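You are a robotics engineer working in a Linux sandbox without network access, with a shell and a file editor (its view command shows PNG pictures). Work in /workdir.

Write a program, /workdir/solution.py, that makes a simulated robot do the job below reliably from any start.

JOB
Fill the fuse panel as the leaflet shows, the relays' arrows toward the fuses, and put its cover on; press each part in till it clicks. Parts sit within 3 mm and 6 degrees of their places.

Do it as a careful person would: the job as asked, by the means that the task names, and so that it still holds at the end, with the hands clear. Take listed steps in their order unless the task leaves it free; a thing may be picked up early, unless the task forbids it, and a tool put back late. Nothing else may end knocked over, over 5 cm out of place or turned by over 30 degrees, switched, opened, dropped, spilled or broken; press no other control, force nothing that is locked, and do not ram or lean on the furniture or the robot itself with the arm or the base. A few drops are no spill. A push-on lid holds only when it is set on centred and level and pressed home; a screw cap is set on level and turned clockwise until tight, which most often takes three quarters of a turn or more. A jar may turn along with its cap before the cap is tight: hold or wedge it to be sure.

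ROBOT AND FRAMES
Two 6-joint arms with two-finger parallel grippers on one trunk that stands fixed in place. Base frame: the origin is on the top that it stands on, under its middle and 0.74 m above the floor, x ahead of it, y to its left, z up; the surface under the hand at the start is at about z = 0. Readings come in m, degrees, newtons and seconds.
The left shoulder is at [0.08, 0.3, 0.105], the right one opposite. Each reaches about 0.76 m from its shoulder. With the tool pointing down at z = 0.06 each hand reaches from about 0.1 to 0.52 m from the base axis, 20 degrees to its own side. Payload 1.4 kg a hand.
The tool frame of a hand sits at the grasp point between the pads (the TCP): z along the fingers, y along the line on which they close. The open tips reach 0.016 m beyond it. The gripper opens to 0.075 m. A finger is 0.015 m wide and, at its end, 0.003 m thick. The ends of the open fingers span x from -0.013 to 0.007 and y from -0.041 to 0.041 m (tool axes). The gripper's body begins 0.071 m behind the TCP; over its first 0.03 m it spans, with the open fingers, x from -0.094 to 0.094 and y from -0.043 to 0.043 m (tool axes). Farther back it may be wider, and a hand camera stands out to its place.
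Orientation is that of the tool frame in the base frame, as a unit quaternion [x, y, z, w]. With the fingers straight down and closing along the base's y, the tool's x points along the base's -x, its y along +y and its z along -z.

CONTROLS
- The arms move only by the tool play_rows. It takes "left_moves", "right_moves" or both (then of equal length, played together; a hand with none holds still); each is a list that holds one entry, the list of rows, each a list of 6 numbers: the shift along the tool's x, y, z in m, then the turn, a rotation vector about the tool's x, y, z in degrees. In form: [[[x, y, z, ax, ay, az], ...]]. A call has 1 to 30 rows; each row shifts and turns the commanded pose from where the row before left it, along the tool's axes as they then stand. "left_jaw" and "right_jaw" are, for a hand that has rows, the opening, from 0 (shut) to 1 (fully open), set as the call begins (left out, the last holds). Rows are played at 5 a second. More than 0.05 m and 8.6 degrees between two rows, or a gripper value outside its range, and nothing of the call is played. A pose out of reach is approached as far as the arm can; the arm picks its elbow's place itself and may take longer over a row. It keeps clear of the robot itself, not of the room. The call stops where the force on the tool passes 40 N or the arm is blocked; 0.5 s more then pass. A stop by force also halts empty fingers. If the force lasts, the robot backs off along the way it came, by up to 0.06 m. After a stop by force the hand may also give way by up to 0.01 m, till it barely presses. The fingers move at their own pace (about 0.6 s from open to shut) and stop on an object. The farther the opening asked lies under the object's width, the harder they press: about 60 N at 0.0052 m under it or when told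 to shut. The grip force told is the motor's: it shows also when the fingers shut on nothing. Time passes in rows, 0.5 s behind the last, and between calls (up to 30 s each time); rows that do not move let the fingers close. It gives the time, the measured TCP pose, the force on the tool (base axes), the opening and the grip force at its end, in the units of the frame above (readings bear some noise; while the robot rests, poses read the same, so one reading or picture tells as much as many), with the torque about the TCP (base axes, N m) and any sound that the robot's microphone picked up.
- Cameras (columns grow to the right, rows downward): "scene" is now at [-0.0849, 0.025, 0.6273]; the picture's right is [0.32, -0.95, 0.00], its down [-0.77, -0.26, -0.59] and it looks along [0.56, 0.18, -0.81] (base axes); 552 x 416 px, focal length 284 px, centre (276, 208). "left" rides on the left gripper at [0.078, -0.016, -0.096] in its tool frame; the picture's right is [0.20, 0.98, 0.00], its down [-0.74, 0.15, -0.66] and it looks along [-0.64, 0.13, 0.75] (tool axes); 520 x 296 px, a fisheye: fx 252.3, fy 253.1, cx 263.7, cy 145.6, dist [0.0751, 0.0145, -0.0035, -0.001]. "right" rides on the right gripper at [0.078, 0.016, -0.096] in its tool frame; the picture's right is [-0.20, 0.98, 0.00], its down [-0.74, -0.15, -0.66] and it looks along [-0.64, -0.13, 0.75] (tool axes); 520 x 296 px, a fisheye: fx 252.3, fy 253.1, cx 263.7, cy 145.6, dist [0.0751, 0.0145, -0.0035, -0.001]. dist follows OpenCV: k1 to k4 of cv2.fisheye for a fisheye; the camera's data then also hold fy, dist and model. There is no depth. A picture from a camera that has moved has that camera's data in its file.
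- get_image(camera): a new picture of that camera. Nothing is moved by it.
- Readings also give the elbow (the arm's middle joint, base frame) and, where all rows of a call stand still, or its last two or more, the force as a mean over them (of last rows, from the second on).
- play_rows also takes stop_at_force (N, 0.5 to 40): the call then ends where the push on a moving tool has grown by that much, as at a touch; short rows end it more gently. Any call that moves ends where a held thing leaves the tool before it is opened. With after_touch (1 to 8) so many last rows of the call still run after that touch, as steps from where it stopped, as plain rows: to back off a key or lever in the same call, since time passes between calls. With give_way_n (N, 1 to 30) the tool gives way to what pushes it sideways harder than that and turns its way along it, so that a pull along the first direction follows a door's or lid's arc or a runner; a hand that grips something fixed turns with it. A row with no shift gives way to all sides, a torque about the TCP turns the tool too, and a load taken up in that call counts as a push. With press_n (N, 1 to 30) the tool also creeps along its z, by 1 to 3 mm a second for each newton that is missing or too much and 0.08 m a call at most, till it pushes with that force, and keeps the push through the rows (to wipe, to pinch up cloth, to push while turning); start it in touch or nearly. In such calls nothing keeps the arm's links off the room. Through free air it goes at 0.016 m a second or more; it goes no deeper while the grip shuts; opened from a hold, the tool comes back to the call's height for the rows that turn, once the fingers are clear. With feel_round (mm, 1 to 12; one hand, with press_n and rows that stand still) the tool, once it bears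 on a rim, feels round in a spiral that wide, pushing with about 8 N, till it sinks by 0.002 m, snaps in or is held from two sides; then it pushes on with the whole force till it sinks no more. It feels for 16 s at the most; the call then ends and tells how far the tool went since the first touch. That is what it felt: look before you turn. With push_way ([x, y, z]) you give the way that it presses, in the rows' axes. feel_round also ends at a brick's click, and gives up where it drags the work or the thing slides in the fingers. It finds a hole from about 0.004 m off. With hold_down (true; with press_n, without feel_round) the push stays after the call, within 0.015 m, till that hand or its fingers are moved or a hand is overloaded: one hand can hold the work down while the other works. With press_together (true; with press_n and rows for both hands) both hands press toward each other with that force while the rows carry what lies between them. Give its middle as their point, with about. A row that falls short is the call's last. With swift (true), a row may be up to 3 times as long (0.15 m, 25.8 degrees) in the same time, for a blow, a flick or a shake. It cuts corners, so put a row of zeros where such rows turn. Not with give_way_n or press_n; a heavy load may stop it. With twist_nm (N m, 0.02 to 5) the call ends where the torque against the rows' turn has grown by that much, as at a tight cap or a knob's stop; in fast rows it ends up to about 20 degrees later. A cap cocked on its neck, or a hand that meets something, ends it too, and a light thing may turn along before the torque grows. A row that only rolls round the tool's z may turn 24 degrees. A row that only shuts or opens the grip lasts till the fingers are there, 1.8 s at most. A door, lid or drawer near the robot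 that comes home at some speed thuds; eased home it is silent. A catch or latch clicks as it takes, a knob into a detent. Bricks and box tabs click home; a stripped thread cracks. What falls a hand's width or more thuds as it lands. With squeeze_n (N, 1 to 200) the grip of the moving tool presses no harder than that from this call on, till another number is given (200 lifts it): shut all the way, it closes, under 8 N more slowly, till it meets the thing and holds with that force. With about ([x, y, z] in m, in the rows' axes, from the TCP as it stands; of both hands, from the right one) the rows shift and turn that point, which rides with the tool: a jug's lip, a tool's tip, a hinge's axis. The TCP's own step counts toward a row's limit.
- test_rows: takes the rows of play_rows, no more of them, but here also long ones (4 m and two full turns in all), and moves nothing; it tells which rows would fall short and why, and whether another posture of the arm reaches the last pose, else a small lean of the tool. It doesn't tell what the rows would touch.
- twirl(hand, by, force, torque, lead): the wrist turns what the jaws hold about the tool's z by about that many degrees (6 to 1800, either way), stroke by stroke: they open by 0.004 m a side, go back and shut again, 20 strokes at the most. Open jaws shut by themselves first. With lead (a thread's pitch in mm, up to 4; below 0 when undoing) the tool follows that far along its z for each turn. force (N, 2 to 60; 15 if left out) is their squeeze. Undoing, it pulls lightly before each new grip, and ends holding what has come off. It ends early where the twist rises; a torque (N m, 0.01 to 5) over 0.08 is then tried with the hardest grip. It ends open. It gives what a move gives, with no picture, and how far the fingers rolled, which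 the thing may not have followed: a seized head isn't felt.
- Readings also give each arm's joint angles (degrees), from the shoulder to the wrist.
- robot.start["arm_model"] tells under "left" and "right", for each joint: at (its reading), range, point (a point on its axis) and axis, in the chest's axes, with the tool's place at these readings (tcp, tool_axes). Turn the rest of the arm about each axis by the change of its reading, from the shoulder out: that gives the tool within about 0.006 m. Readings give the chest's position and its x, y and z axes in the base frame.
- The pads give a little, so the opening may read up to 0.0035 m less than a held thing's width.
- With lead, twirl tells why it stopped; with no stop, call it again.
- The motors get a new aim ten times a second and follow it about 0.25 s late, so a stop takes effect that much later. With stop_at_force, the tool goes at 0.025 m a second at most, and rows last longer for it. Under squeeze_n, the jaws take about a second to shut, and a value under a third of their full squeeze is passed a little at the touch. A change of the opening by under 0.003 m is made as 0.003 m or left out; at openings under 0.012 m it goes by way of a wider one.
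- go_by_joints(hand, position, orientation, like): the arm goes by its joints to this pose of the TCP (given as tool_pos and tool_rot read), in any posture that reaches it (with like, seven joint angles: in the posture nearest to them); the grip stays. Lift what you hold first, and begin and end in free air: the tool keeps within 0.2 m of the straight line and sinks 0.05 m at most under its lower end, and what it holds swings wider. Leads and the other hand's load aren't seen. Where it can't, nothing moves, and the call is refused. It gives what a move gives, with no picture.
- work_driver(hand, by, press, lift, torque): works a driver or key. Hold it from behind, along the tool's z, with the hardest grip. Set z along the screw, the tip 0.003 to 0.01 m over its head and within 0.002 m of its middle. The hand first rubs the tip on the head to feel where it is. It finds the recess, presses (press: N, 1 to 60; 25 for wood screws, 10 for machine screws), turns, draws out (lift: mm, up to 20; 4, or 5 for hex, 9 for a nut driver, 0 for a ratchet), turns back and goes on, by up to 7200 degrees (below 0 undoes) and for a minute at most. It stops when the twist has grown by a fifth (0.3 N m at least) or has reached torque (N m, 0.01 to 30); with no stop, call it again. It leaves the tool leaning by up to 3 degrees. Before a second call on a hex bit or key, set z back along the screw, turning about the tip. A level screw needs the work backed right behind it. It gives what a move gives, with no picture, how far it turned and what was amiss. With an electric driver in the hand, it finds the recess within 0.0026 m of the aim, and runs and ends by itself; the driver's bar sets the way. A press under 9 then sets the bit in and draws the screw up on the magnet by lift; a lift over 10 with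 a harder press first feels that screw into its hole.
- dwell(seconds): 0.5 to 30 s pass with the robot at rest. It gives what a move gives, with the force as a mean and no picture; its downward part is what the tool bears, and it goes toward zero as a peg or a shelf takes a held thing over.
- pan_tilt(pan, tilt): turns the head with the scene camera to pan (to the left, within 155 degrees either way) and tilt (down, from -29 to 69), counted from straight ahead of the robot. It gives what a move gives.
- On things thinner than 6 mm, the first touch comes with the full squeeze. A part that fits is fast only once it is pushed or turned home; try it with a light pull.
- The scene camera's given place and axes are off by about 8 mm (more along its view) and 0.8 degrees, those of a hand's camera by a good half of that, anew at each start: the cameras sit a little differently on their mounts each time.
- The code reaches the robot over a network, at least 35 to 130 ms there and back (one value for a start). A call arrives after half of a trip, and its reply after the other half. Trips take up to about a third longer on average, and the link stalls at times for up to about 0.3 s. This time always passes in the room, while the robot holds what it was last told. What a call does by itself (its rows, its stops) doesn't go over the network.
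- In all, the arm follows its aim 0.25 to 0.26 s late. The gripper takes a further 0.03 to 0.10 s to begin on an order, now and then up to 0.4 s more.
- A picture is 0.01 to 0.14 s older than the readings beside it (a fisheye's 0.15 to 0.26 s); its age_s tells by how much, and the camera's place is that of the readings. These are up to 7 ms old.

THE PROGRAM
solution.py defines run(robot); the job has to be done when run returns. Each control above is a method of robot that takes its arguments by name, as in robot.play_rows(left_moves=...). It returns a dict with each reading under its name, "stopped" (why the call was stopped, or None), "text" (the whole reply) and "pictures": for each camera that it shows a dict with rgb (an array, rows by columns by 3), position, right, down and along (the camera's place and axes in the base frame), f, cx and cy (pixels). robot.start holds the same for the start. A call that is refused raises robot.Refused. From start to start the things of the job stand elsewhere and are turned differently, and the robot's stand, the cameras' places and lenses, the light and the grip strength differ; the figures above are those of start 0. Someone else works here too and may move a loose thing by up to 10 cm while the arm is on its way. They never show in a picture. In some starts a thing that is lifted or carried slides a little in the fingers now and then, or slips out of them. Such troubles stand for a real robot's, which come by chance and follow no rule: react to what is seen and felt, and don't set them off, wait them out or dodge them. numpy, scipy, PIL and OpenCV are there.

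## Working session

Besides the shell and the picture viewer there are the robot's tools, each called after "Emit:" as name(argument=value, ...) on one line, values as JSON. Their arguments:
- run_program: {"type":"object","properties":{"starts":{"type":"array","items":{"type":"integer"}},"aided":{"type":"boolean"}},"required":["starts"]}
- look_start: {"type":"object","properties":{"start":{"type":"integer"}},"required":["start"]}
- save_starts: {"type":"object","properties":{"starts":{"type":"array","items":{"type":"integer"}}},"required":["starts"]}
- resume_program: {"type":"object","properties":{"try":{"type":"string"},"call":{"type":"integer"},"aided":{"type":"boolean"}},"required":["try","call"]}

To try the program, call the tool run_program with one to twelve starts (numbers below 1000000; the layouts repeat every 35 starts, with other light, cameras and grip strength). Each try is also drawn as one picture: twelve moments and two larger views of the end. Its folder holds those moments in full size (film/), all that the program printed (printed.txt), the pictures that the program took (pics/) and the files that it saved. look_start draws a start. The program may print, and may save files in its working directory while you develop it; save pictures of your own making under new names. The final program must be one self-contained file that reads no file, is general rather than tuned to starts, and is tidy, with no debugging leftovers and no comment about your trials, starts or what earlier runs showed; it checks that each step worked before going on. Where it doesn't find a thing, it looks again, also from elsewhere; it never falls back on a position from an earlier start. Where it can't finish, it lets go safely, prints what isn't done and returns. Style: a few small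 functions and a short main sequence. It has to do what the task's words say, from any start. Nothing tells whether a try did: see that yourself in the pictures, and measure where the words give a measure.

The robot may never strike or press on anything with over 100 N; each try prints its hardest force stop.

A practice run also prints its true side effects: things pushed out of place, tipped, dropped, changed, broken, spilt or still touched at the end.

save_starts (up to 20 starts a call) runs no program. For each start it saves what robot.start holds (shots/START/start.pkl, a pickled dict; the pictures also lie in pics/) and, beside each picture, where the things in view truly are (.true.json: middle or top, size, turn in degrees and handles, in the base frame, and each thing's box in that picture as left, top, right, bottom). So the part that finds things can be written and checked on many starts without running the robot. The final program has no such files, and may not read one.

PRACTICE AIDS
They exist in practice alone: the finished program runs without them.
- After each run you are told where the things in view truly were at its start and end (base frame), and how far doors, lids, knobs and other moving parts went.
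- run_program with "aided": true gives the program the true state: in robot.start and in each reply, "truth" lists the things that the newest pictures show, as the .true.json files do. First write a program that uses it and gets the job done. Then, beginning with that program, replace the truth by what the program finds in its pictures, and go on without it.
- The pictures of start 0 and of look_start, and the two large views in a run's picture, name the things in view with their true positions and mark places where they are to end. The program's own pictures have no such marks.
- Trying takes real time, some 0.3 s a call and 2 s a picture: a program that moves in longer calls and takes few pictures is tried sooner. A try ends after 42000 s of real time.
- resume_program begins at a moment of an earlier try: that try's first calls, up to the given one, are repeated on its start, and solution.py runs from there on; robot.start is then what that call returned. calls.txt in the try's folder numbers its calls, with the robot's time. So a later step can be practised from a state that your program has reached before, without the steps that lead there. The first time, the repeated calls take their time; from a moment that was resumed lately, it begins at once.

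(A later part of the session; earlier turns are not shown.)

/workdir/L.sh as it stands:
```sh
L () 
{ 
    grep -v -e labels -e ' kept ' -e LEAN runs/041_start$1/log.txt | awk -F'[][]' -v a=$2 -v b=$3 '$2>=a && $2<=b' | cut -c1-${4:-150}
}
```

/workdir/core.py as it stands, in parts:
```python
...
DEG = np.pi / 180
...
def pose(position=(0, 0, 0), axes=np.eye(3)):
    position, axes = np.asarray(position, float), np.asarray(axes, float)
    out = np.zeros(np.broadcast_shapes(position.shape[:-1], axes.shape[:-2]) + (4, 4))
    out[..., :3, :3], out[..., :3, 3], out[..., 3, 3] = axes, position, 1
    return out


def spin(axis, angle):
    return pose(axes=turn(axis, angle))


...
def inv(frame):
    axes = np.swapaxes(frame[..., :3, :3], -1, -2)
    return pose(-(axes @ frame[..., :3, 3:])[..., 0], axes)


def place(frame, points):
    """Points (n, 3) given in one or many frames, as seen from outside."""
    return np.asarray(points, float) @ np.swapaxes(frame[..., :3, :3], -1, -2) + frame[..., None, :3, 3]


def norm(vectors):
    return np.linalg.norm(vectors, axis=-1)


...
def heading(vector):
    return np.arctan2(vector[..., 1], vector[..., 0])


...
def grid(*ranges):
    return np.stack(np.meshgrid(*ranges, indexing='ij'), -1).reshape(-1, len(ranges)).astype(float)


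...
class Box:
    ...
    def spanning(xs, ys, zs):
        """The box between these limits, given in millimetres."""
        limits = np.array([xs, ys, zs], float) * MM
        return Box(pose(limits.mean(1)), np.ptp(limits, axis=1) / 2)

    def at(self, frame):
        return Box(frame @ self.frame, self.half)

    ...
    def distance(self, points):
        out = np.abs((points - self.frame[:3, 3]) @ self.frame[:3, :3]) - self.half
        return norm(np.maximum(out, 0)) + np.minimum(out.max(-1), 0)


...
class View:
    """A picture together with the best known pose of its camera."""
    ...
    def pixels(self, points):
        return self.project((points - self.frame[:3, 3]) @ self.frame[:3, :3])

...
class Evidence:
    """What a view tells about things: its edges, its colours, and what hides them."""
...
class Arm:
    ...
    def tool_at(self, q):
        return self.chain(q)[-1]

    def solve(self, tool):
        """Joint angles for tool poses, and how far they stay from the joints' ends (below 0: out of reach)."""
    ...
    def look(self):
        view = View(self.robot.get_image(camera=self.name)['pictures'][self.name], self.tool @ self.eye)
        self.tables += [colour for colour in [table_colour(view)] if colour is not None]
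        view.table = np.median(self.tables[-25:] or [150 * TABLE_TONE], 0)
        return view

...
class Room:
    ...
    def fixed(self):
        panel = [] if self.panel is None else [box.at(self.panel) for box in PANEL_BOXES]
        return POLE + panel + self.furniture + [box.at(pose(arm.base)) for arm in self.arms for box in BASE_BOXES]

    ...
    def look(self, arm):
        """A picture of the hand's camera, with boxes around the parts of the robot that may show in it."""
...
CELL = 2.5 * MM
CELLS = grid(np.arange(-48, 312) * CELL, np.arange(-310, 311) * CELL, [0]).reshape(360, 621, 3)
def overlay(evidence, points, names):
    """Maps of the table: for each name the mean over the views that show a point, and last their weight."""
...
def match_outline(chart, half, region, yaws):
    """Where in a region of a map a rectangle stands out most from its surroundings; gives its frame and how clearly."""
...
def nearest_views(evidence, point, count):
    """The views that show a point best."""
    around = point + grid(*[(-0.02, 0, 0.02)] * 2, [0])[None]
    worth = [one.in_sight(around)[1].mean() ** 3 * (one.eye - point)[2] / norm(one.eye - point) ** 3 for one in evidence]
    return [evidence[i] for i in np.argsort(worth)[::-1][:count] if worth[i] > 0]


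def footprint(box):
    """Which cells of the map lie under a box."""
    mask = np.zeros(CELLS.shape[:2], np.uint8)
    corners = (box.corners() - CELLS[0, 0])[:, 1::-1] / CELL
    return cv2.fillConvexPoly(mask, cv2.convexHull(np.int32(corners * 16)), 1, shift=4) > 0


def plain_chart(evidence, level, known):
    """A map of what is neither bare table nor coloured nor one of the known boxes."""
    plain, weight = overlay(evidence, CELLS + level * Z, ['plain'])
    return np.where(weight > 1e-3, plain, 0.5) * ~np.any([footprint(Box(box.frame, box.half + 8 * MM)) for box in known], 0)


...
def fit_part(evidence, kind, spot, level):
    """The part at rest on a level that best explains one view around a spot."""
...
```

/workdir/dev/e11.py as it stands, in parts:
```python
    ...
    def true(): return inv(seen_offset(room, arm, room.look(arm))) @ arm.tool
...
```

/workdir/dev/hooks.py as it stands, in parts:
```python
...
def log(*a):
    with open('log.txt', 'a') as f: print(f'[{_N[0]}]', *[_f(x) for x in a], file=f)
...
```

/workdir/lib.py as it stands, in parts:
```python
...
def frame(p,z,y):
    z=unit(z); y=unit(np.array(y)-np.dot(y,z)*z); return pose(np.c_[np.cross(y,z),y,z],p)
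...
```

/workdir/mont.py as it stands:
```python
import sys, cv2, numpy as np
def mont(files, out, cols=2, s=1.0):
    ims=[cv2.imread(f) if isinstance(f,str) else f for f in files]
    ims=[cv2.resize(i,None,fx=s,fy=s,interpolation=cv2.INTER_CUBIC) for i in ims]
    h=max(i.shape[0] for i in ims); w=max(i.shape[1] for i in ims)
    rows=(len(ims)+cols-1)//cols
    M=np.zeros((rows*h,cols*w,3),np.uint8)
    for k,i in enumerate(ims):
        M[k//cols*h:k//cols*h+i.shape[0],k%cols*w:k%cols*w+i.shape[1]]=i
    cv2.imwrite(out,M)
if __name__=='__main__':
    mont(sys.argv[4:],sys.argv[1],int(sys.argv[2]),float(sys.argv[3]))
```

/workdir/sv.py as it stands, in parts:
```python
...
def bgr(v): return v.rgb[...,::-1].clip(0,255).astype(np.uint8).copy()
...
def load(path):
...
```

```bash
cd /workdir && grep -rh 'joints allow' runs/*/printed.txt runs/*/log.txt 2>/dev/null | sed -E 's/[0-9]+(\.[0-9]+)?/N/g; s/(N, )+/N, /g' | cut -c1-330 | sort | uniq -c | sort -rn | head -8; sed -n 1644,1652p runs/041_start36/calls.txt; python3 - <<'E'
from sv import *
D=pickle.load(open('runs/041_start36/data.pk','rb'))
room=load('runs/041_start36/k15.state')
# find the event
for i,(n,read,aim,F,T) in enumerate(D):
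    arm=room.arms[n=='right']
    if i>len(D)-130 and n=='right':
        d=(arm.tool_at(aim)-arm.tool_at(read))[:3,3]*1000
        if norm(d)>9: print(i,arm.tool_at(read)[:3,3]*1000,d,F,(aim-read)/DEG,read/DEG)
E
```

```text
      3 left joints allow a turn about the tool's z of: [N, -N]
      1 left joints allow
      1 ['time: N', "left joints allow a turn about the tool's z of: [N, -N]", 'chest position: [-N, N]', 'chest axes: [[N, N], [N, N], [N, N]]', 'head pan, tilt: [-N, N]']
1644 2677.5 s get_image
1645 2679.8 s play_rows
1646 2681.9 s play_rows
1647 2684.1 s play_rows
1648 2686.8 s play_rows
1649 2687.9 s play_rows
1650 2688.7 s go_by_joints
1651 2688.7 s get_image
1652 2690.2 s play_rows
755 [ 273.  -238.7   83.5] [ -3.   -1.4 -16.3] [0.5, -1.0, 13.7] [ 0.2  1.6  2.5 -2.4 -0.5 -0.3] [ 17.4  -8.2  30.9 -30.7  -4.9 -14.3]
759 [ 272.8 -249.5   72.4] [-5.7 -5.8 -4.7] [2.8, 3.3, 4.4] [-0.4 -0.1  1.2  0.1 -0.8  0.6] [ 14.9  -8.5  33.7 -33.5  -4.4 -11.7]
760 [ 273.1 -249.3   64.3] [-14.6  -8.2 -20.5] [-0.4, 0.6, 17.2] [-0.3  2.5  3.1 -0.7 -0.9  0.6] [ 14.9  -7.8  35.  -35.3  -4.4 -11.8]
765 [ 463.1 -177.9   57.2] [ 7.9  1.2 14.1] [-0.2, -0.9, -2.1] [ 0.2 -1.5 -1.1 -0.8 -0.7  1.2] [ 12.6  41.4 -26.5 -13.7  -1.9 -62.8]
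766 [ 464.5 -180.4   32.6] [ -1.4  -2.2 -10.9] [0.3, 1.4, 1.3] [-0.5  0.9  1.1 -1.2  0.6  0.7] [ 12.2  42.  -21.7 -19.4  -1.7 -60.3]
767 [ 465.8 -180.9   31.4] [ -2.   -2.6 -10.9] [-1.0, 1.1, 1.1] [-0.5  1.   1.  -0.9  0.5  0.4] [ 12.1  41.9 -21.4 -20.1  -1.5 -60. ]
768 [ 466.2 -181.8   19. ] [ -1.7  -4.4 -12.6] [0.6, 0.7, 2.6] [-0.3  1.1  1.1 -0.9 -0.6 -0.7] [ 12.1  42.4 -19.4 -22.5  -2.  -60.3]
769 [ 466.8 -182.1   18.6] [ -2.3  -4.1 -12.2] [-3.7, -1.5, 1.6] [-0.3  1.   1.1 -0.8 -0.5 -0.7] [ 12.1  42.4 -19.4 -22.7  -2.  -60.2]
770 [ 466.2 -183.2   53.7] [ 2.5 -2.6 16. ] [-0.5, 1.2, -1.5] [-0.3 -1.6 -1.2  1.1 -0.4 -0.4] [ 12.   41.8 -26.3 -14.7  -2.3 -60.5]
772 [196.   29.   26.7] [  0.3  -1.2 -12.2] [-0.7, 0.2, 5.2] [ 0.3  1.3  1.3 -2.  -0.8 -0.3] [ 75.4  22.6  10.6 -32.   -1.7  90.9]
774 [197.6  27.4  61.4] [-0.9  3.  12.3] [1.3, 0.6, -2.0] [ 0.5 -1.2 -1.2  0.9 -0.5 -0.6] [ 75.2  20.4   5.5 -24.6  -1.9  90.9]
775 [ 133.  -610.8  263.5] [ 0.8  2.7 10.1] [1.1, 0.3, -2.5] [-0.  -0.7 -1.4  0.7  0.2 -1.1] [-74.7  -8.2  -5.  -23.9  -2.8   2.6]
787 [245.3  46.4 134.3] [2.8 7.7 6.5] [-2.8, -3.5, -1.4] [-0.2  1.  -1.7 -0.4  0.4  0.4] [ 71.2 -10.8  44.2 -89.6 -35.1 -63. ]
789 [245.6  49.5 141. ] [ 1.2  1.5 12.4] [1.2, 0.9, -3.1] [ 0.2 -0.8 -1.1  0.6 -0.7 -0.4] [ 71.4 -10.9  43.3 -89.4 -35.5 -63.3]
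790 [245.6  49.5 141.1] [ 0.3  2.  12.3] [1.1, 0.2, -3.2] [ 0.3 -0.8 -1.1  0.6 -0.6 -0.3] [ 71.4 -10.9  43.3 -89.3 -35.6 -63.5]
791 [245.6  49.4 141.2] [-0.6  2.6 12.2] [0.9, 0.1, -1.9] [ 0.4 -0.8 -1.1  0.6 -0.5 -0.3] [ 71.5 -10.9  43.3 -89.4 -35.7 -63.4]
792 [254.9  54.1 126.3] [4.7 7.2 7.4] [-2.4, -3.6, -1.1] [-0.5  0.8 -1.4 -1.1  0.7  0.7] [ 69.9  -7.4  42.8 -91.2 -34.2 -62.4]
799 [ 272.2 -179.    79.9] [ -0.8  -0.8 -12.6] [1.1, -0.2, 7.2] [ 0.2  1.4  1.6 -1.8 -0.6 -0.6] [ 27.3   5.9  19.1 -22.9  -2.1 -24.3]
803 [ 275.3 -187.8   65.1] [ -1.   -4.8 -27.4] [3.4, 0.5, 20.9] [ 0.3  3.   3.4 -4.5 -2.  -0.6] [ 25.1   6.4  22.  -26.4  -1.5 -22. ]
804 [ 274.6 -187.8   64.5] [  0.   -6.6 -34.8] [1.4, -0.2, 24.8] [ 0.3  4.   4.1 -5.8 -2.7 -0.5] [ 25.1   6.4  22.2 -26.4  -1.4 -22.1]
805 [ 273.6 -188.8   61. ] [  1.2  -8.3 -37.8] [-0.6, 0.3, 17.3] [ 0.4  4.4  4.4 -6.6 -3.1  0.7] [ 25.    6.8  22.6 -26.8  -1.5 -22. ]
806 [ 275.8 -188.2   61. ] [  1.8  -8.9 -34.8] [2.8, 1.1, 0.8] [ 0.5  3.2  4.9 -7.  -3.5  0.8] [ 25.    6.6  22.7 -27.4  -1.5 -22. ]
807 [ 276.5 -184.7   94.6] [ -2.   -4.8 -32.5] [-0.7, -0.3, -1.5] [ 0.7  2.6  5.  -5.5 -2.1  0.7] [ 24.7   2.7  18.7 -22.6  -0.1 -21.9]
812 [ 473.8 -252.6   34.7] [ -1.2   1.1 -11.1] [0.1, -0.7, 2.4] [ 0.4  0.8  1.3 -1.4 -0.4  0.7] [  5.6  46.5 -29.8 -15.6  -2.2 -20.3]
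814 [ 473.8 -251.5   33.5] [ 2.2  3.9 10.1] [-2.4, -0.9, -3.0] [ 0.4 -0.9 -0.9  0.5  0.4  0.5] [  5.6  46.3 -29.2 -16.2  -1.8 -20.1]
815 [ 473.6 -251.5   33.6] [ 2.4  3.9 10. ] [-3.0, -1.0, -2.1] [ 0.4 -1.  -0.7  0.3  0.4  0.5] [  5.6  46.4 -29.3 -16.   -1.8 -20.1]
816 [ 475.7 -251.6   34.3] [5.3 4.6 9.8] [0.5, -0.4, -1.2] [ 0.4 -1.2 -0.4 -0.7  0.5  0.4] [  5.6  46.4 -29.7 -16.2  -1.9 -20.1]
817 [ 475.  -250.7   20.9] [ -2.8   4.5 -11.5] [0.7, -1.4, 1.2] [ 0.3  1.3  0.6 -0.6  0.7 -0.4] [  5.7  46.3 -26.5 -19.4  -1.8 -20.6]
818 [ 475.7 -250.4   20.5] [ -3.5   4.2 -11.1] [-0.8, -0.7, 1.7] [ 0.4  1.3  0.5 -0.4  0.5 -0.6] [  5.6  46.4 -26.5 -19.6  -1.6 -20.5]
819 [ 475.3 -250.7   56. ] [ 0.3  4.9 16. ] [0.1, -1.6, -3.1] [ 0.4 -1.7 -0.9  1.   0.6 -0.4] [  5.5  46.4 -34.5 -11.1  -1.5 -20.6]
820 [289.4  97.9 168. ] [-5.2  1.9 11.1] [5.5, 3.4, 2.1] [ 0.3 -1.5  0.7 -1.   1.3 -1.2] [ 43.1  20.5  -1.8 -44.6  36.7 -88.1]
829 [288.1  98.5 168. ] [-3.9  1.3 11.1] [4.3, 2.6, 1.1] [ 0.3 -1.3  0.1 -0.3  0.6 -0.7] [ 43.2  20.3  -1.2 -45.3  37.3 -88.6]
830 [296.9  62.  198.9] [ 0.  -2.3 15.3] [-0.3, 1.5, -3.0] [-0.5 -1.  -1.5  1.2  0.9  0.7] [ 38.3  17.3  -4.8 -34.8  39.1 -82.9]
831 [ 138.1 -612.5  266.2] [-5.3  4.1  7.5] [2.0, -0.6, -2.3] [-0.3 -1.3 -0.2  0.5 -0.6  1. ] [-74.4  -7.6  -6.1 -23.7  -2.    1.9]
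852 [ 602.4 -412.3  148.3] [-2.4 -2.2 13. ] [7.3, -2.6, 1.0] [-0.5 -1.8  1.  -0.9  0.6 -0.9] [-18.6  26.6  -6.7 -62.6   9.  -97.1]
854 [ 438.8 -635.2  165.3] [-3.1 -3.5 -9. ] [-3.3, 4.0, -1.7] [-0.3  0.6  0.5 -0.3 -0.8  0.7] [-52.9  47.1 -53.6 -10.   22.7 -68.4]
855 [ 527.7 -451.8   87.3] [ 1.2 -2.  12.8] [8.1, -2.9, 1.6] [ 0.2 -1.8  0.6 -0.8 -0.7  1.2] [-16.2  46.5 -42.4 -21.3  -9.5 -20.2]
858 [ 538.8 -466.2   53.9] [ -2.5  -4.8 -11.9] [-1.1, 0.6, 1.1] [-0.4  0.8  1.3 -1.2 -0.7  0.2] [-17.4  49.4 -39.7 -27.7  -9.4 -18.7]
859 [ 539.5 -466.6   52.4] [ -3.2  -4.4 -10.4] [2.8, 0.6, 4.7] [-0.4  0.9  0.7 -0.5 -0.6  0.3] [-17.4  49.3 -39.1 -28.4  -9.5 -18.8]
860 [ 537.7 -463.1   91.7] [-3.1  5.  12.9] [0.0, -0.4, -4.3] [ 0.4 -1.5 -0.3  1.4 -0.1 -0.4] [-16.9  49.  -47.5 -20.4 -10.2 -19.4]
862 [ 330.1 -210.8  117.8] [  1.8  -0.1 -10.3] [0.6, 0.8, 0.0] [-0.4  1.4  0.9 -1.1  0.5  0.7] [ 15.3   1.5  13.8 -19.   20.2  77.9]
863 [ 333.9 -209.9  115.7] [  0.5  -4.2 -10. ] [-0.1, 0.5, 0.0] [-0.4  1.2  0.9 -0.7 -0.8  0.6] [ 15.3   1.9  13.8 -19.8  20.1  78.1]
864 [ 331.8 -211.6  115. ] [-3.7 -5.  -9.3] [-1.0, 0.6, 0.2] [-0.3  1.1  0.9  0.3 -0.8  0.5] [ 15.2   2.   13.9 -19.3  19.9  78.2]
866 [ 333.6 -213.3  105.4] [-1.1 -3.2 -9.1] [-1.7, 0.4, 0.6] [-0.2  1.1  0.9 -0.6 -0.6 -0.7] [ 14.8   1.5  16.6 -22.7  19.8  76.7]
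867 [ 331.9 -213.8  103.9] [-5.6 -4.3 -9. ] [-0.2, 0.6, 0.7] [-0.3  1.1  0.9  0.5 -0.5 -0.2] [ 14.9   1.8  16.6 -22.4  19.6  76.3]
868 [ 329.2 -208.2   93.1] [ -5.9  -4.1 -14.2] [-5.7, 0.2, 3.1] [-0.2  2.2  1.   0.4 -0.4  0.4] [ 16.3   1.3  19.6 -25.6  19.3  76. ]
869 [ 328.1 -207.5   91.3] [-15.4 -10.6 -29.2] [0.2, -2.2, 14.0] [ 0.3  3.2  3.4 -0.4 -2.3 -0.5] [ 16.8   1.4  19.9 -25.8  18.8  75.5]
```

```bash
cd /workdir && . ./L.sh; grep -n -e found -e 'inspected None' -e 'inspected orange' -e TROUBLE runs/041_start66/log.txt | cut -c1-150; python3 - <<'E'
from sv import *
import json
room=load('runs/041_start66/k.state')
print(room.panel[:3,3]*1000, heading(room.panel[:3,0])/DEG)
for t in room.loose: print(t.kind,t.middle*1000)
for b in room.furniture: print(b.frame[:3,3]*1000,b.half*1000,heading(b.frame[:3,1])/DEG-90, b.distance(np.array([.463,.248,.005]))*1000)
for t in json.load(open('shots/31/pics/000_scene.true.json'))['things']: print(t['name'],np.array(t['centre'])*1000,t.get('yaw'))
E
```

```text
2:[197] found cover red red orange orange yellow yellow yellow green green green blue blue grey grey grey white grey
20:[271] TROUBLE the left arm was stopped: stopped in row 24 (left hand): the force on the tool passed its limit at 40 N (the readings are from after 
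45:[357] TROUBLE the left arm fell short 595.1
65:[446] TROUBLE the left arm was stopped: stopped in row 15 (left hand): the force on the tool passed its limit at 40 N (the readings are from after 
210:[957] inspected orange [341.5 -10.7 4.5] [-1.0 0.0 0.0] 1.28 1617.0
215:[985] inspected orange [179.0 141.8 4.5] [-1.0 0.0 0.0] 1.19 1662.5
239:[1081] TROUBLE the right hand missed the green part 1800.2
246:[1126] TROUBLE the right hand missed the green part 1858.2
393:[1671] inspected None 2702.3
394:[1671] TROUBLE a part is not where it was 2702.3
395:[1696] inspected None 2731.9
396:[1696] TROUBLE a part is not where it was 2731.9
397:[1769] inspected orange [330.1 -191.6 53.8] [-0.0 0.0 -1.0] 1.29 2834.1
403:[1793] inspected orange [186.6 -90.9 4.5] [-1.0 0.0 0.0] 1.14 2870.3
[ 332.3 -150.8   40. ] -0.20633618484481947
cover [ 437.8 -454.5   15.1]
red [422.3  82.    4.5]
red [439.7 157.2   4.5]
orange [337.7 -10.2   4.5]
orange [251.4 472.8  10.8]
yellow [ 201.  -176.4    4.5]
yellow [219.8 280.3   4.5]
yellow [404.5 -16.4   4.5]
green [135.1 206.9   4.5]
green [214.8 -20.7   4.5]
green [106.3  24.7   4.5]
blue [267.6 -10.7   4.5]
blue [174.1  54.5   4.5]
grey [ 330.5 -291.3   13.8]
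grey [ 110.  -150.2   13.8]
grey [  72.1 -464.    13.8]
white [ 446.5 -221.2   13.8]
grey [ 469.4 -158.2   13.8]
[664.7  87.7  30. ] [150. 205.  30.] 4.0 40.05680503489076
[616.3  84.3 111. ] [ 40. 205. 145.] 4.0 40.36765573578989
[323.9 142.2   9. ] [60.  95.5  9. ] 0.12472880106103901 79.99824146636064
[ 254.3 -455.1    9. ] [ 21.5 125.    9. ] -0.36519961604524553 607.5006462961588
fifty amp fuse [423.  76.   5.] -117.0
thirty amp fuse [209. -18.   5.] 147.0
twenty amp fuse [397. -21.   5.] -48.0
sixty amp fuse [169.  54.   5.] 176.0
forty amp fuse [463. 248.   5.] 179.0
thirty amp fuse [143. 206.   5.] 33.0
twenty amp fuse [ 198. -183.    5.] -112.0
sixty amp fuse [268. -17.   5.] -79.0
fifty amp fuse [438. 154.   5.] -138.0
twenty amp fuse [222. 270.   5.] -93.0
forty amp fuse [330.  -7.   7.] 90.0
thirty amp fuse [99. 20.  5.] -168.0
grey relay [ 114. -155.   14.] -26.0
white relay [ 467. -161.   14.] -105.0
grey relay [  83. -466.   14.] 0.0
grey relay [ 337. -289.   18.] -82.0
```

View /workdir/runs/041_start66/film.png

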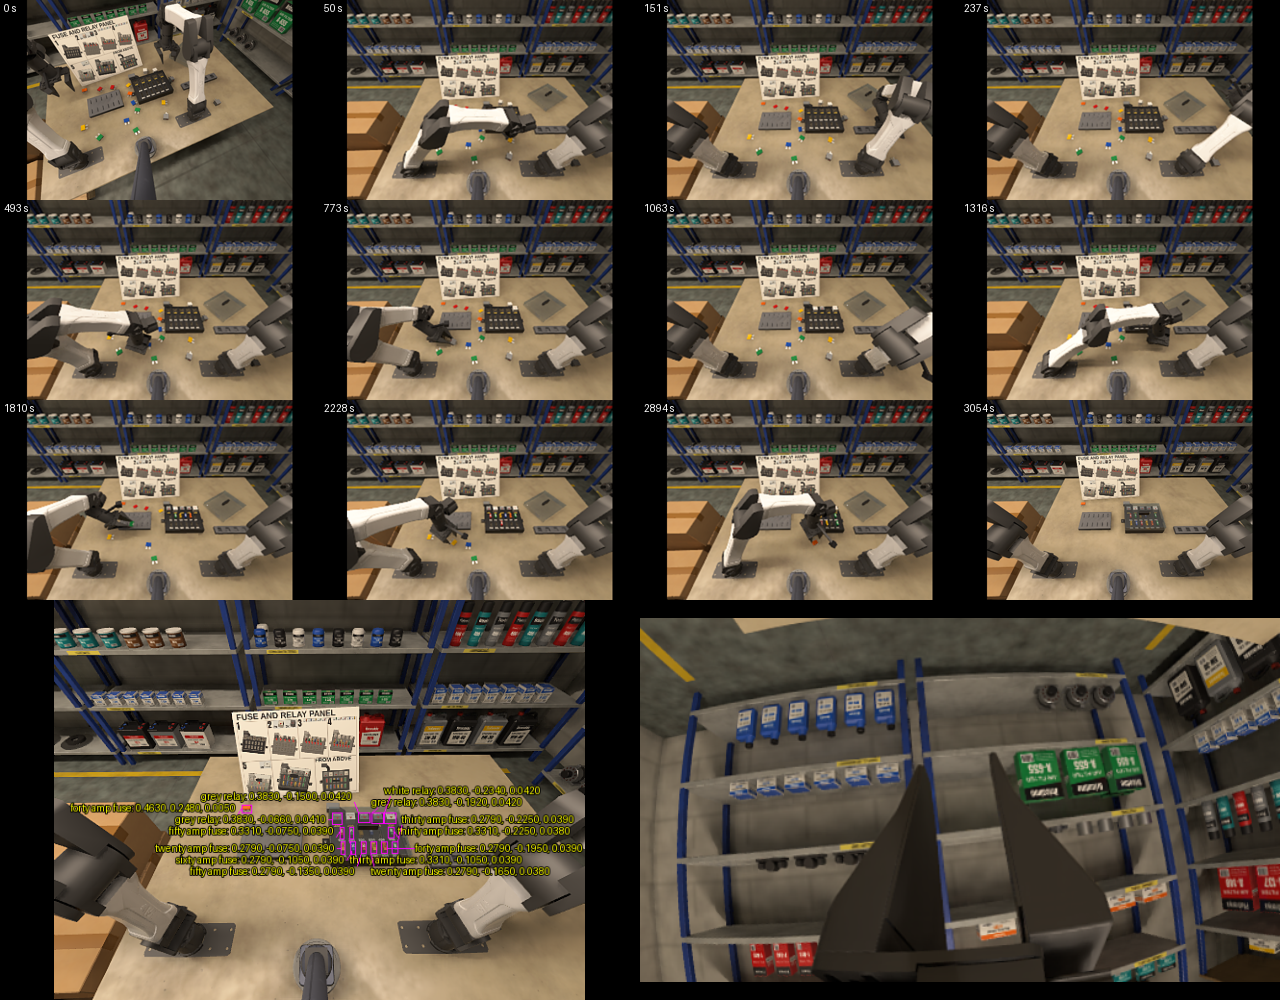

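```bash
cd /workdir && ls runs/041_start66/pics | sed -n '1,6p'; ls runs/041_start66/pics | wc -l; awk '$1>=1660 && $1<=1770 && /get_image/{printf "%s ", $1}' runs/041_start66/calls.txt; echo; awk '/get_image/{n++; if($1>=1660 && $1<=1770) printf "%s:%d ", $1, n}' runs/041_start66/calls.txt; ls runs/041_start66/pics | tail -3
```

```text
000_left.json
000_left.png
000_right.json
000_right.png
000_scene.json
000_scene.png
616
1661 1666 1671 1675 1679 1683 1687 1692 1696 1700 1704 1708 1712 1716 1720 1724 1728 1732 1736 1741 1746 1750 1754 1758 1762 1769 
1661:255 1666:256 1671:257 1675:258 1679:259 1683:260 1687:261 1692:262 1696:263 1700:264 1704:265 1708:266 1712:267 1716:268 1720:269 1724:270 1728:271 1732:272 1736:273 1741:274 1746:275 1750:276 1754:277 1758:278 1762:279 1769:280 995_right.png
998_right.json
998_right.png
```

```bash
cd /workdir && ls runs/041_start66/pics/ | grep -E '^1(6[6-9]|7[0-6])[0-9]_.*png' | tr '\n' ' '; rm -f v/a.png; python3 mont.py v/a.png 5 0.55 $(ls runs/041_start66/pics/* | grep -E '/1(6[6-9]|7[0-6])[0-9]_.*png')
```

```text
1662_left.png 1668_left.png 1681_left.png 1686_right.png 1692_right.png 1704_right.png 1707_right.png 1710_right.png 1717_right.png 1722_right.png 1731_left.png 1736_left.png 1741_left.png 1745_left.png 1749_left.png 1753_left.png 1757_left.png 1762_left.png 1766_left.png 
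```

View /workdir/v/a.png

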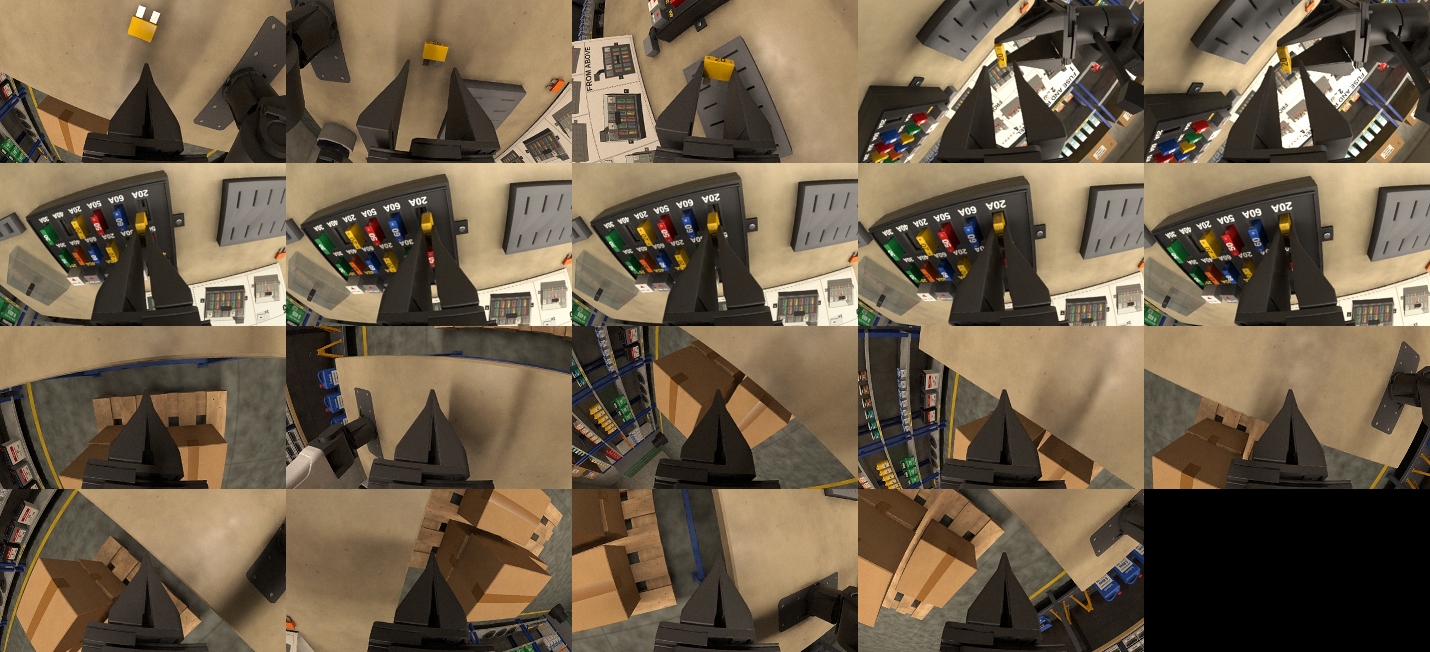

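```bash
cd /workdir && cat >> sv.py <<'E'
import json as _j
from PIL import Image
def views_of(room,d,lo,hi):
    out=[]
    for f in sorted(glob.glob(d+'/pics/*.png'),key=lambda f:int(f.split('/')[-1].split('_')[0])):
        n,cam=f.split('/')[-1][:-4].split('_'); n=int(n)
        if not lo<=n<=hi or cam=='scene': continue
        pic=_j.load(open(f[:-4]+'.json')); pic['rgb']=np.array(Image.open(f).convert('RGB'))
        arm=room.arms[cam=='right']; v=View(pic)
        keep=arm.read; arm.read=arm.aim=arm.solve(pose(arm.flaws[24:])@v.frame@inv(arm.mount))[0]; arm.opening=0
        arm.robot=type('R',(),dict(get_image=staticmethod(lambda camera,pic=pic:{'pictures':{camera:pic}})))
        v=room.look(arm); v.n=n; out.append(v); arm.read=arm.aim=keep
    return out
E
python3 - <<'E'
from sv import *
import core
d='runs/041_start66'
print([f.split('/')[-1][:-4] for f in sorted(glob.glob(d+'/pics/*.png'),key=lambda f:int(f.split('/')[-1].split('_')[0])) if int(f.split('/')[-1].split('_')[0])<215 or 1760<int(f.split('/')[-1].split('_')[0])<1850])
print(_j.load(open(d+'/pics/1766_left.json')) if 0 else '')
E
```

```text
['000_scene', '000_left', '000_right', '001_left', '002_right', '013_scene', '018_left', '024_left', '029_left', '034_left', '040_left', '045_left', '049_left', '055_left', '060_left', '070_right', '076_right', '081_right', '085_right', '091_right', '096_right', '100_right', '105_right', '109_right', '114_right', '118_right', '123_right', '127_right', '131_right', '136_right', '140_right', '145_right', '150_right', '155_right', '161_right', '167_right', '171_right', '175_right', '180_right', '187_left', '192_left', '196_left', '200_left', '204_left', '209_left', '213_left', '1762_left', '1766_left', '1770_left', '1774_left', '1778_left', '1782_left', '1787_left',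 '1791_left', '1795_left', '1799_left', '1803_left', '1807_left', '1812_left', '1817_left', '1821_left', '1825_left', '1829_left', '1833_left', '1840_right', '1845_right']
```

```bash
cd /workdir && cat > t60.py <<'E'
from sv import *
d='runs/041_start66'; room=load(d+'/k.state')
views=views_of(room,d,114,213); ev=[Evidence(v,room.fixed()) for v in views]
def rgbmap(ev,level):
    for e in ev:
        for c in range(3): e.maps['c%d'%c]=e.view.rgb[...,c].copy()
    *m,w=overlay(ev,CELLS+level*Z,['c2','c1','c0']); return (np.dstack(m)*255).astype(np.uint8)[::-1,::-1].copy(),w
im,w=rgbmap(ev,0.008)
cs,_=cv2.findContours(np.uint8(room.table[::-1,::-1]),cv2.RETR_LIST,cv2.CHAIN_APPROX_NONE); cv2.drawContours(im,cs,-1,(255,0,255),1)
o,b,w=overlay(ev,CELLS+0.008*Z,['orange','bare'])
im2=np.dstack([b*100,o*255,(w>1e-3)*80])[::-1,::-1].astype(np.uint8)
cv2.imwrite('v/a.png',cv2.resize(np.vstack([im,im2]),None,fx=1.6,fy=1.6))
p=np.array([.463,.248,.005])
for e in nearest_views(ev,p,4): 
    t=fit_part(e,'orange',p,0); print(e.view.n,t.middle*1000,t.score,t.likeness)
p=np.array([.251,.473,.008])
for e in nearest_views(ev,p,4): 
    t=fit_part(e,'orange',p,0); print(e.view.n,t.middle*1000,t.score,t.likeness)
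E
rm -f v/a.png; python3 t60.py
```

```text
187 [468.7 246.2   4.5] 23.91885437326277 1.1988020745613377
204 [474.2 250.    4.5] 18.113783757148553 1.0011168720401606
200 [464.6 248.4   4.5] 19.086822547180336 1.0451052815016475
192 [470.1 244.1   4.5] 12.101480740206279 0.980639921879774
187 [249.8 470.4  10.8] 4.743790643725901 1.0505306985205598
```

View /workdir/v/a.png

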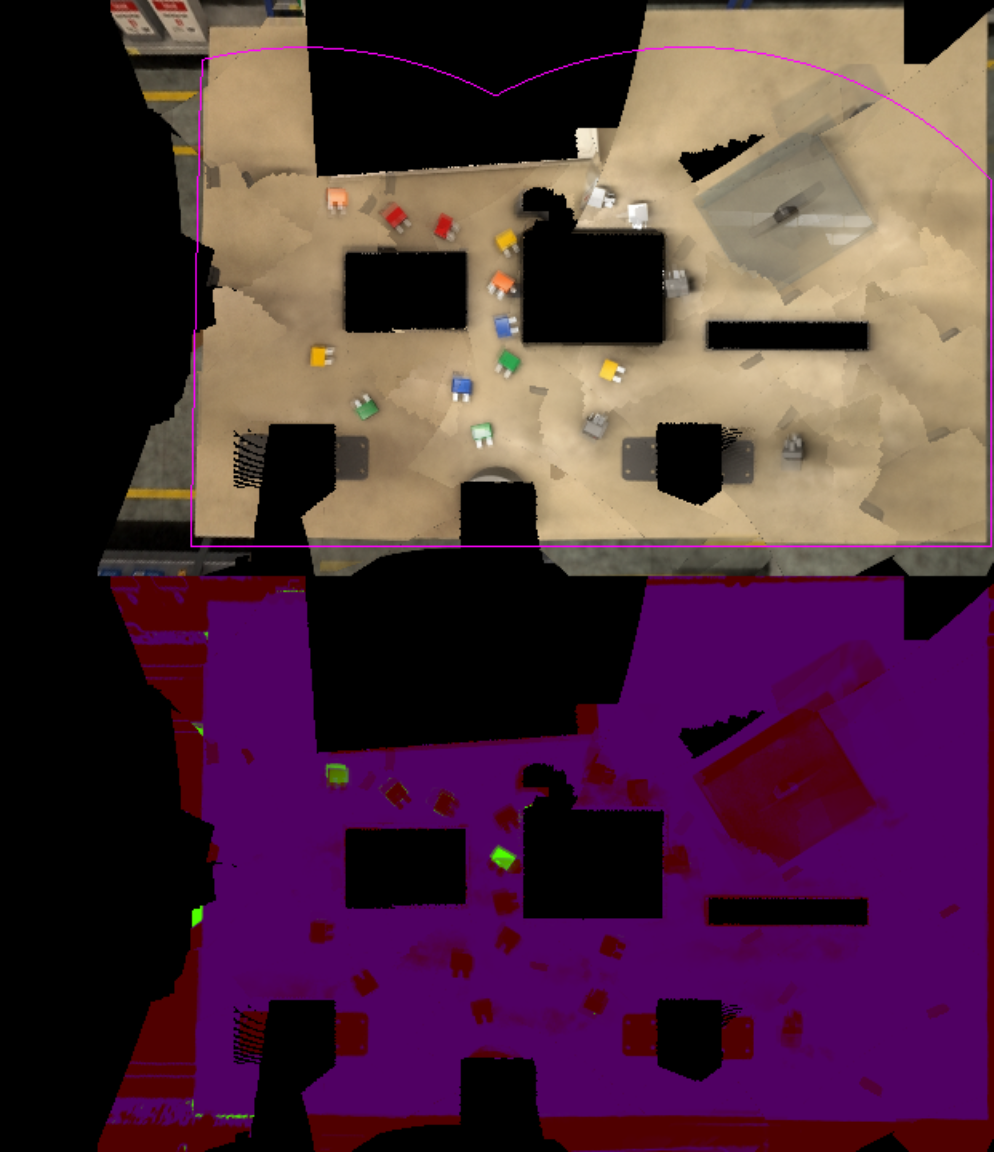

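```bash
cd /workdir && python3 - <<'E'
from sv import *
import json,collections
names=collections.Counter()
for s in range(35):
    for f in glob.glob(f'shots/{s}/pics/*.true.json'):
        for t in json.load(open(f))['things']: names[t['name']]+=1
print(names)
for f in sorted(glob.glob('runs/04*/k.state')+glob.glob('runs/03[5-9]*/k.state')):
    r=load(f); b=r.furniture[0]; fr=inv(r.panel)@b.frame@pose([-0.15,0,0])
    print(f.split('/')[1],r.panel[:2,3]*1000,round(heading(r.panel[:3,0])/DEG,1),fr[:2,3]*1000,round(heading(fr[:3,0])/DEG),[ (inv(r.panel)@x.frame)[:2,3]*1000 for x in r.furniture[2:]])
E
```

```text
Counter({'thirty amp fuse': 312, 'twenty amp fuse': 309, 'grey relay': 306, 'sixty amp fuse': 210, 'fifty amp fuse': 207, 'forty amp fuse': 204, 'white relay': 129, 'clear cover': 3})
038_start0 [333.2 199.9] 0.4 [193.1 176.1] 4 [array([ -4.7, 287.1]), array([ -80.5, -304.1])]
038_start12 [333.7 199.2] 0.6 [202.9 131.3] -5 [array([ -5.5, 288.8]), array([ -79. , -306.1])]
038_start17 [333.1 199.5] 0.8 [219.1 162.6] -1 [array([ -3.5, 290. ]), array([ -81.2, -302.8])]
038_start27 [232.6  -0.2] -0.2 [197.4 172.9] -10 [array([-10.1, 294.2]), array([ -76.9, -305.5])]
038_start7 [ 333.8 -199.5] -0.6 [195.7  46.6] 1 [array([-12.6, 291. ]), array([ -82.2, -308.5])]
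038_start9 [ 332.9 -199.5] 0.1 [212.6 222. ] -4 [array([ -5.6, 290.8]), array([ -79.8, -304.9])]
041_start36 [ 332.8 -199.6] 0.1 [212.6 232.1] -4 [array([ -4. , 289.5]), array([ -81., -307.])]
041_start37 [ 333.2 -199.9] -0.8 [194.3 177.6] 1 [array([-11.5, 293. ]), array([ -76.5, -307.3])]
041_start41 [ 333.  -199.9] -0.3 [211.2 160.9] 0 [array([ -5.1, 290.6]), array([ -77. , -304.7])]
041_start42 [ 333.5 -200.7] -0.5 [196.6 -12.5] 1 [array([ -8. , 293.5]), array([ -79. , -308.2])]
041_start52 [333.2 200.5] 0.8 [214.8 221.5] -1 [array([ -3.5, 289. ]), array([ -78.3, -309.4])]
041_start55 [333.8  99.2] 0.5 [222.8 161.6] -5 [array([ -5.3, 293.3]), array([ -80.7, -312.7])]
041_start62 [232.6  -0.5] 0.3 [193.7 149.9] -8 [array([ -7.8, 287.2]), array([ -78.9, -306.2])]
041_start66 [ 332.3 -150.8] -0.2 [182.  228.6] 4 [array([ -9.4, 292.9]), array([ -76.9, -304.6])]
```

```bash
cd /workdir && cat >> sv.py <<'E'
def survey_views(room,d):
    fs=sorted(glob.glob(d+'/pics/*.png'),key=lambda f:int(f.split('/')[-1].split('_')[0]))
    L=open(d+'/log.txt').read().splitlines(); n=[int(l[1:l.index(']')]) for l in L if ' found ' in l][0]
    k=sum('get_image' in l for l in open(d+'/calls.txt').read().splitlines()[:n])
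    fs=fs[3:3+k]; hand=[f for f in fs[2:] if 'scene' not in f]; num=lambda f:int(f.split('/')[-1].split('_')[0])
    skip=sum(len(a.sightings) for a in room.arms)
    pic=_j.load(open([f for f in fs if 'scene' in f][-1][:-4]+'.json')); pic['rgb']=np.array(Image.open([f for f in fs if 'scene' in f][-1]).convert('RGB'))
    return views_of(room,d,num(hand[skip]),num(hand[-1])),View(pic)
def rgbmap(ev,level):
    for e in ev:
        for c in range(3): e.maps['c%d'%c]=e.view.rgb[...,c].copy()
    *m,w=overlay(ev,CELLS+level*Z,['c2','c1','c0']); return (np.dstack(m)*255).astype(np.uint8).copy(),w
E
cat > t61.py <<'E'
from sv import *
ims=[]
for d in sorted(glob.glob('runs/041*')):
    room=load(d+'/k.state'); b=room.furniture[0]; fur=room.furniture; room.furniture=[]
    views,head=survey_views(room,d); ev=[Evidence(v,room.fixed()) for v in views]
    im,w=rgbmap(ev,0)
    cs,_=cv2.findContours(np.uint8(footprint(b)),cv2.RETR_LIST,cv2.CHAIN_APPROX_NONE); cv2.drawContours(im,cs,-1,(255,0,255),1)
    c=((b.frame@pose([-0.1,0,0]))[:2,3]-CELLS[0,0,:2])/CELL; i,j=c.astype(int)
    crop=np.pad(im,((100,100),(200,200),(0,0)))[i+100-60:i+100+40,j+200-130:j+200+130][::-1,::-1]
    h=bgr(head); foot=b.frame@pose([-0.15+0.04,0,-0.03])@spin(Y,27*DEG)
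    for p in head.pixels(place(foot,grid([0],(-0.19,0.19),np.linspace(0,0.27,8)))): cv2.circle(h,tuple(p.astype(int)),2,(255,0,255),-1)
    m=head.pixels(place(foot,[[0,0,0.12]]))[0].astype(int); h=np.pad(h,((200,200),(200,200),(0,0)))[m[1]+100:m[1]+300,m[0]+60:m[0]+340]
    ims.append(np.hstack([cv2.resize(crop,None,fx=2,fy=2),h]))
cv2.imwrite('v/a.png',np.vstack([np.hstack(ims[i:i+2]) for i in range(0,8,2)]))
E
rm -f v/a.png; python3 t61.py
```

```text
(no output)
```

View /workdir/v/a.png

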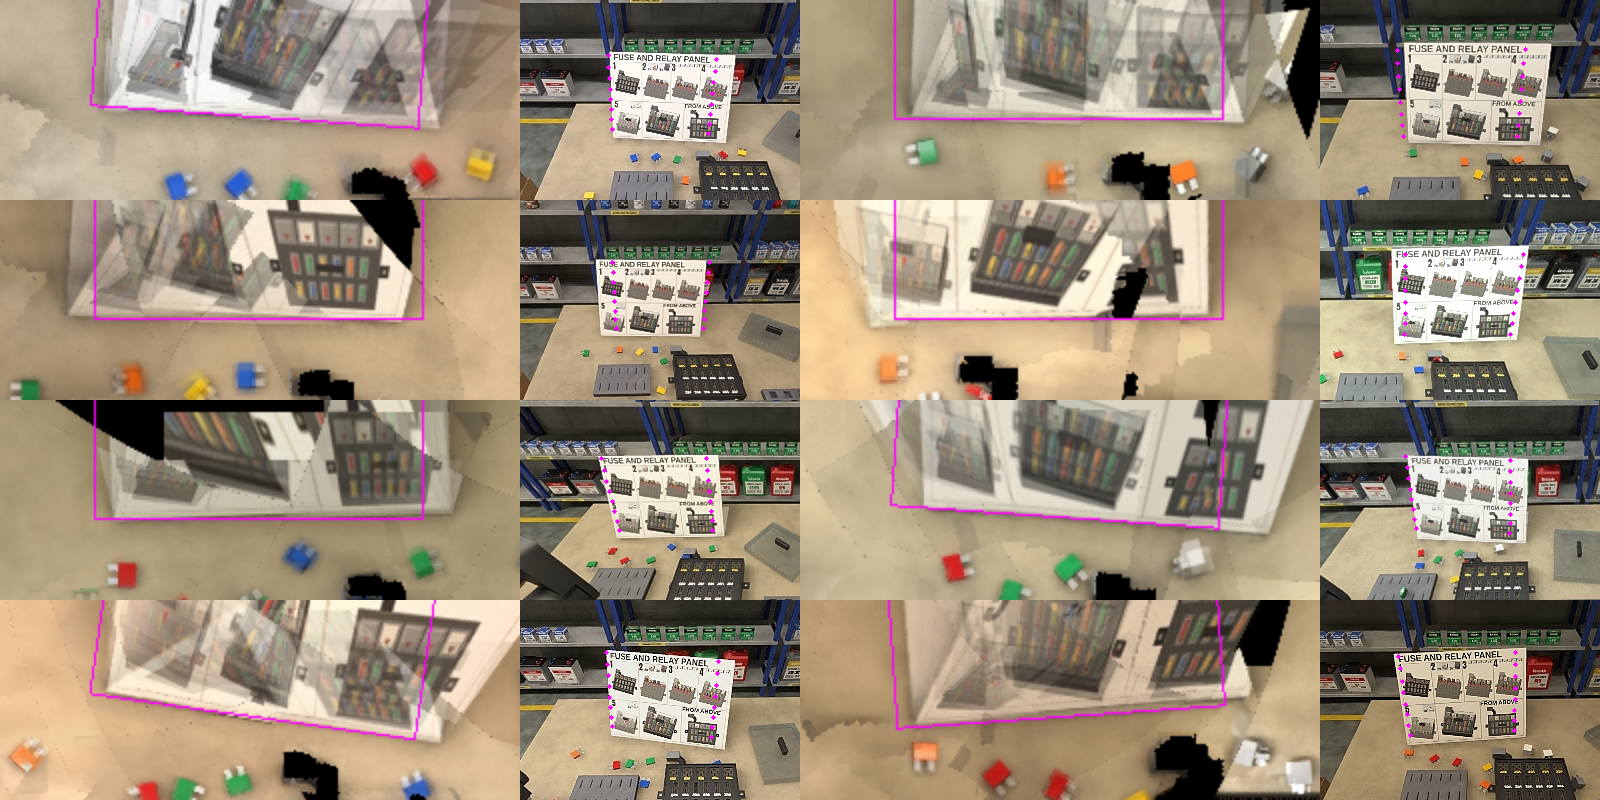

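```bash
cd /workdir && cat ed.py; cat > t61.py <<'E'
from sv import *
ims=[]
for d in sorted(glob.glob('runs/041*'))+sorted(glob.glob('runs/038*')):
    room=load(d+'/k.state'); fur=room.furniture; room.furniture=[]
    views,head=survey_views(room,d); ev=[Evidence(v,room.fixed()) for v in views]
    im,w=rgbmap(ev,0)
    chart = plain_chart(ev, 0, room.fixed()) * (place(inv(room.panel), CELLS)[..., 0] > 0.15)
    for dep,col in ((0.04,(255,0,255)),(0.02,(0,255,0))):
        foot, clear = match_outline(chart, np.array([dep, 0.213]), Box.spanning((200, 300), (-50, 300), (-40, -40)).at(room.panel), np.arange(-20, 21, 2) * DEG)
        b=Box.spanning((0, 300), (-215, 215), (0, 60)).at(foot@pose(-dep*X)); print(round(clear,2),end=' ')
        cs,_=cv2.findContours(np.uint8(footprint(b)),cv2.RETR_LIST,cv2.CHAIN_APPROX_NONE); cv2.drawContours(im,cs,-1,col,1)
    c=((fur[0].frame@pose([-0.1,0,0]))[:2,3]-CELLS[0,0,:2])/CELL; i,j=c.astype(int)
    crop=np.pad(im,((100,100),(200,200),(0,0)))[i+100-40:i+100+30,j+200-130:j+200+130][::-1,::-1]
    ims.append(cv2.resize(crop,None,fx=2,fy=2))
ims.append(ims[0]*0)
cv2.imwrite('v/a.png',np.vstack([np.hstack(ims[i:i+3]) for i in range(0,15,3)]))
E
rm -f v/a.png; python3 t61.py
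```

```text
def sub(f,a,b,n=1):
    f='/workdir/'+f; s=open(f).read(); assert a in s,(f,a); open(f,'w').write(s.replace(a,b) if n==0 else s.replace(a,b,n))
def func(f,name,new):
    """replace a top-level function"""
    import re
    f='/workdir/'+f; s=open(f).read(); m=re.search(r'^def '+name+r'\(.*?(?=^\n\n\S|\Z)',s,re.S|re.M); assert m,name
    open(f,'w').write(s[:m.start()]+new.lstrip('\n')+s[m.end():])
def meth(f,name,new):
    import re
    f='/workdir/'+f; s=open(f).read(); m=re.search(r'^    def '+name+r'\(.*?(?=^\n    (?:def|@)|^\n\n\S|\Z)',s,re.S|re.M); assert m,name
    open(f,'w').write(s[:m.start()]+new.lstrip('\n')+s[m.end():])
0.5 0.48 0.51 0.51 0.51 0.48 0.45 0.54 0.54 0.54 0.43 0.46 0.44 0.49 0.48 0.48 0.42 0.48 0.47 0.52 0.51 0.55 0.42 0.46 0.41 0.53 0.51 0.49 
```

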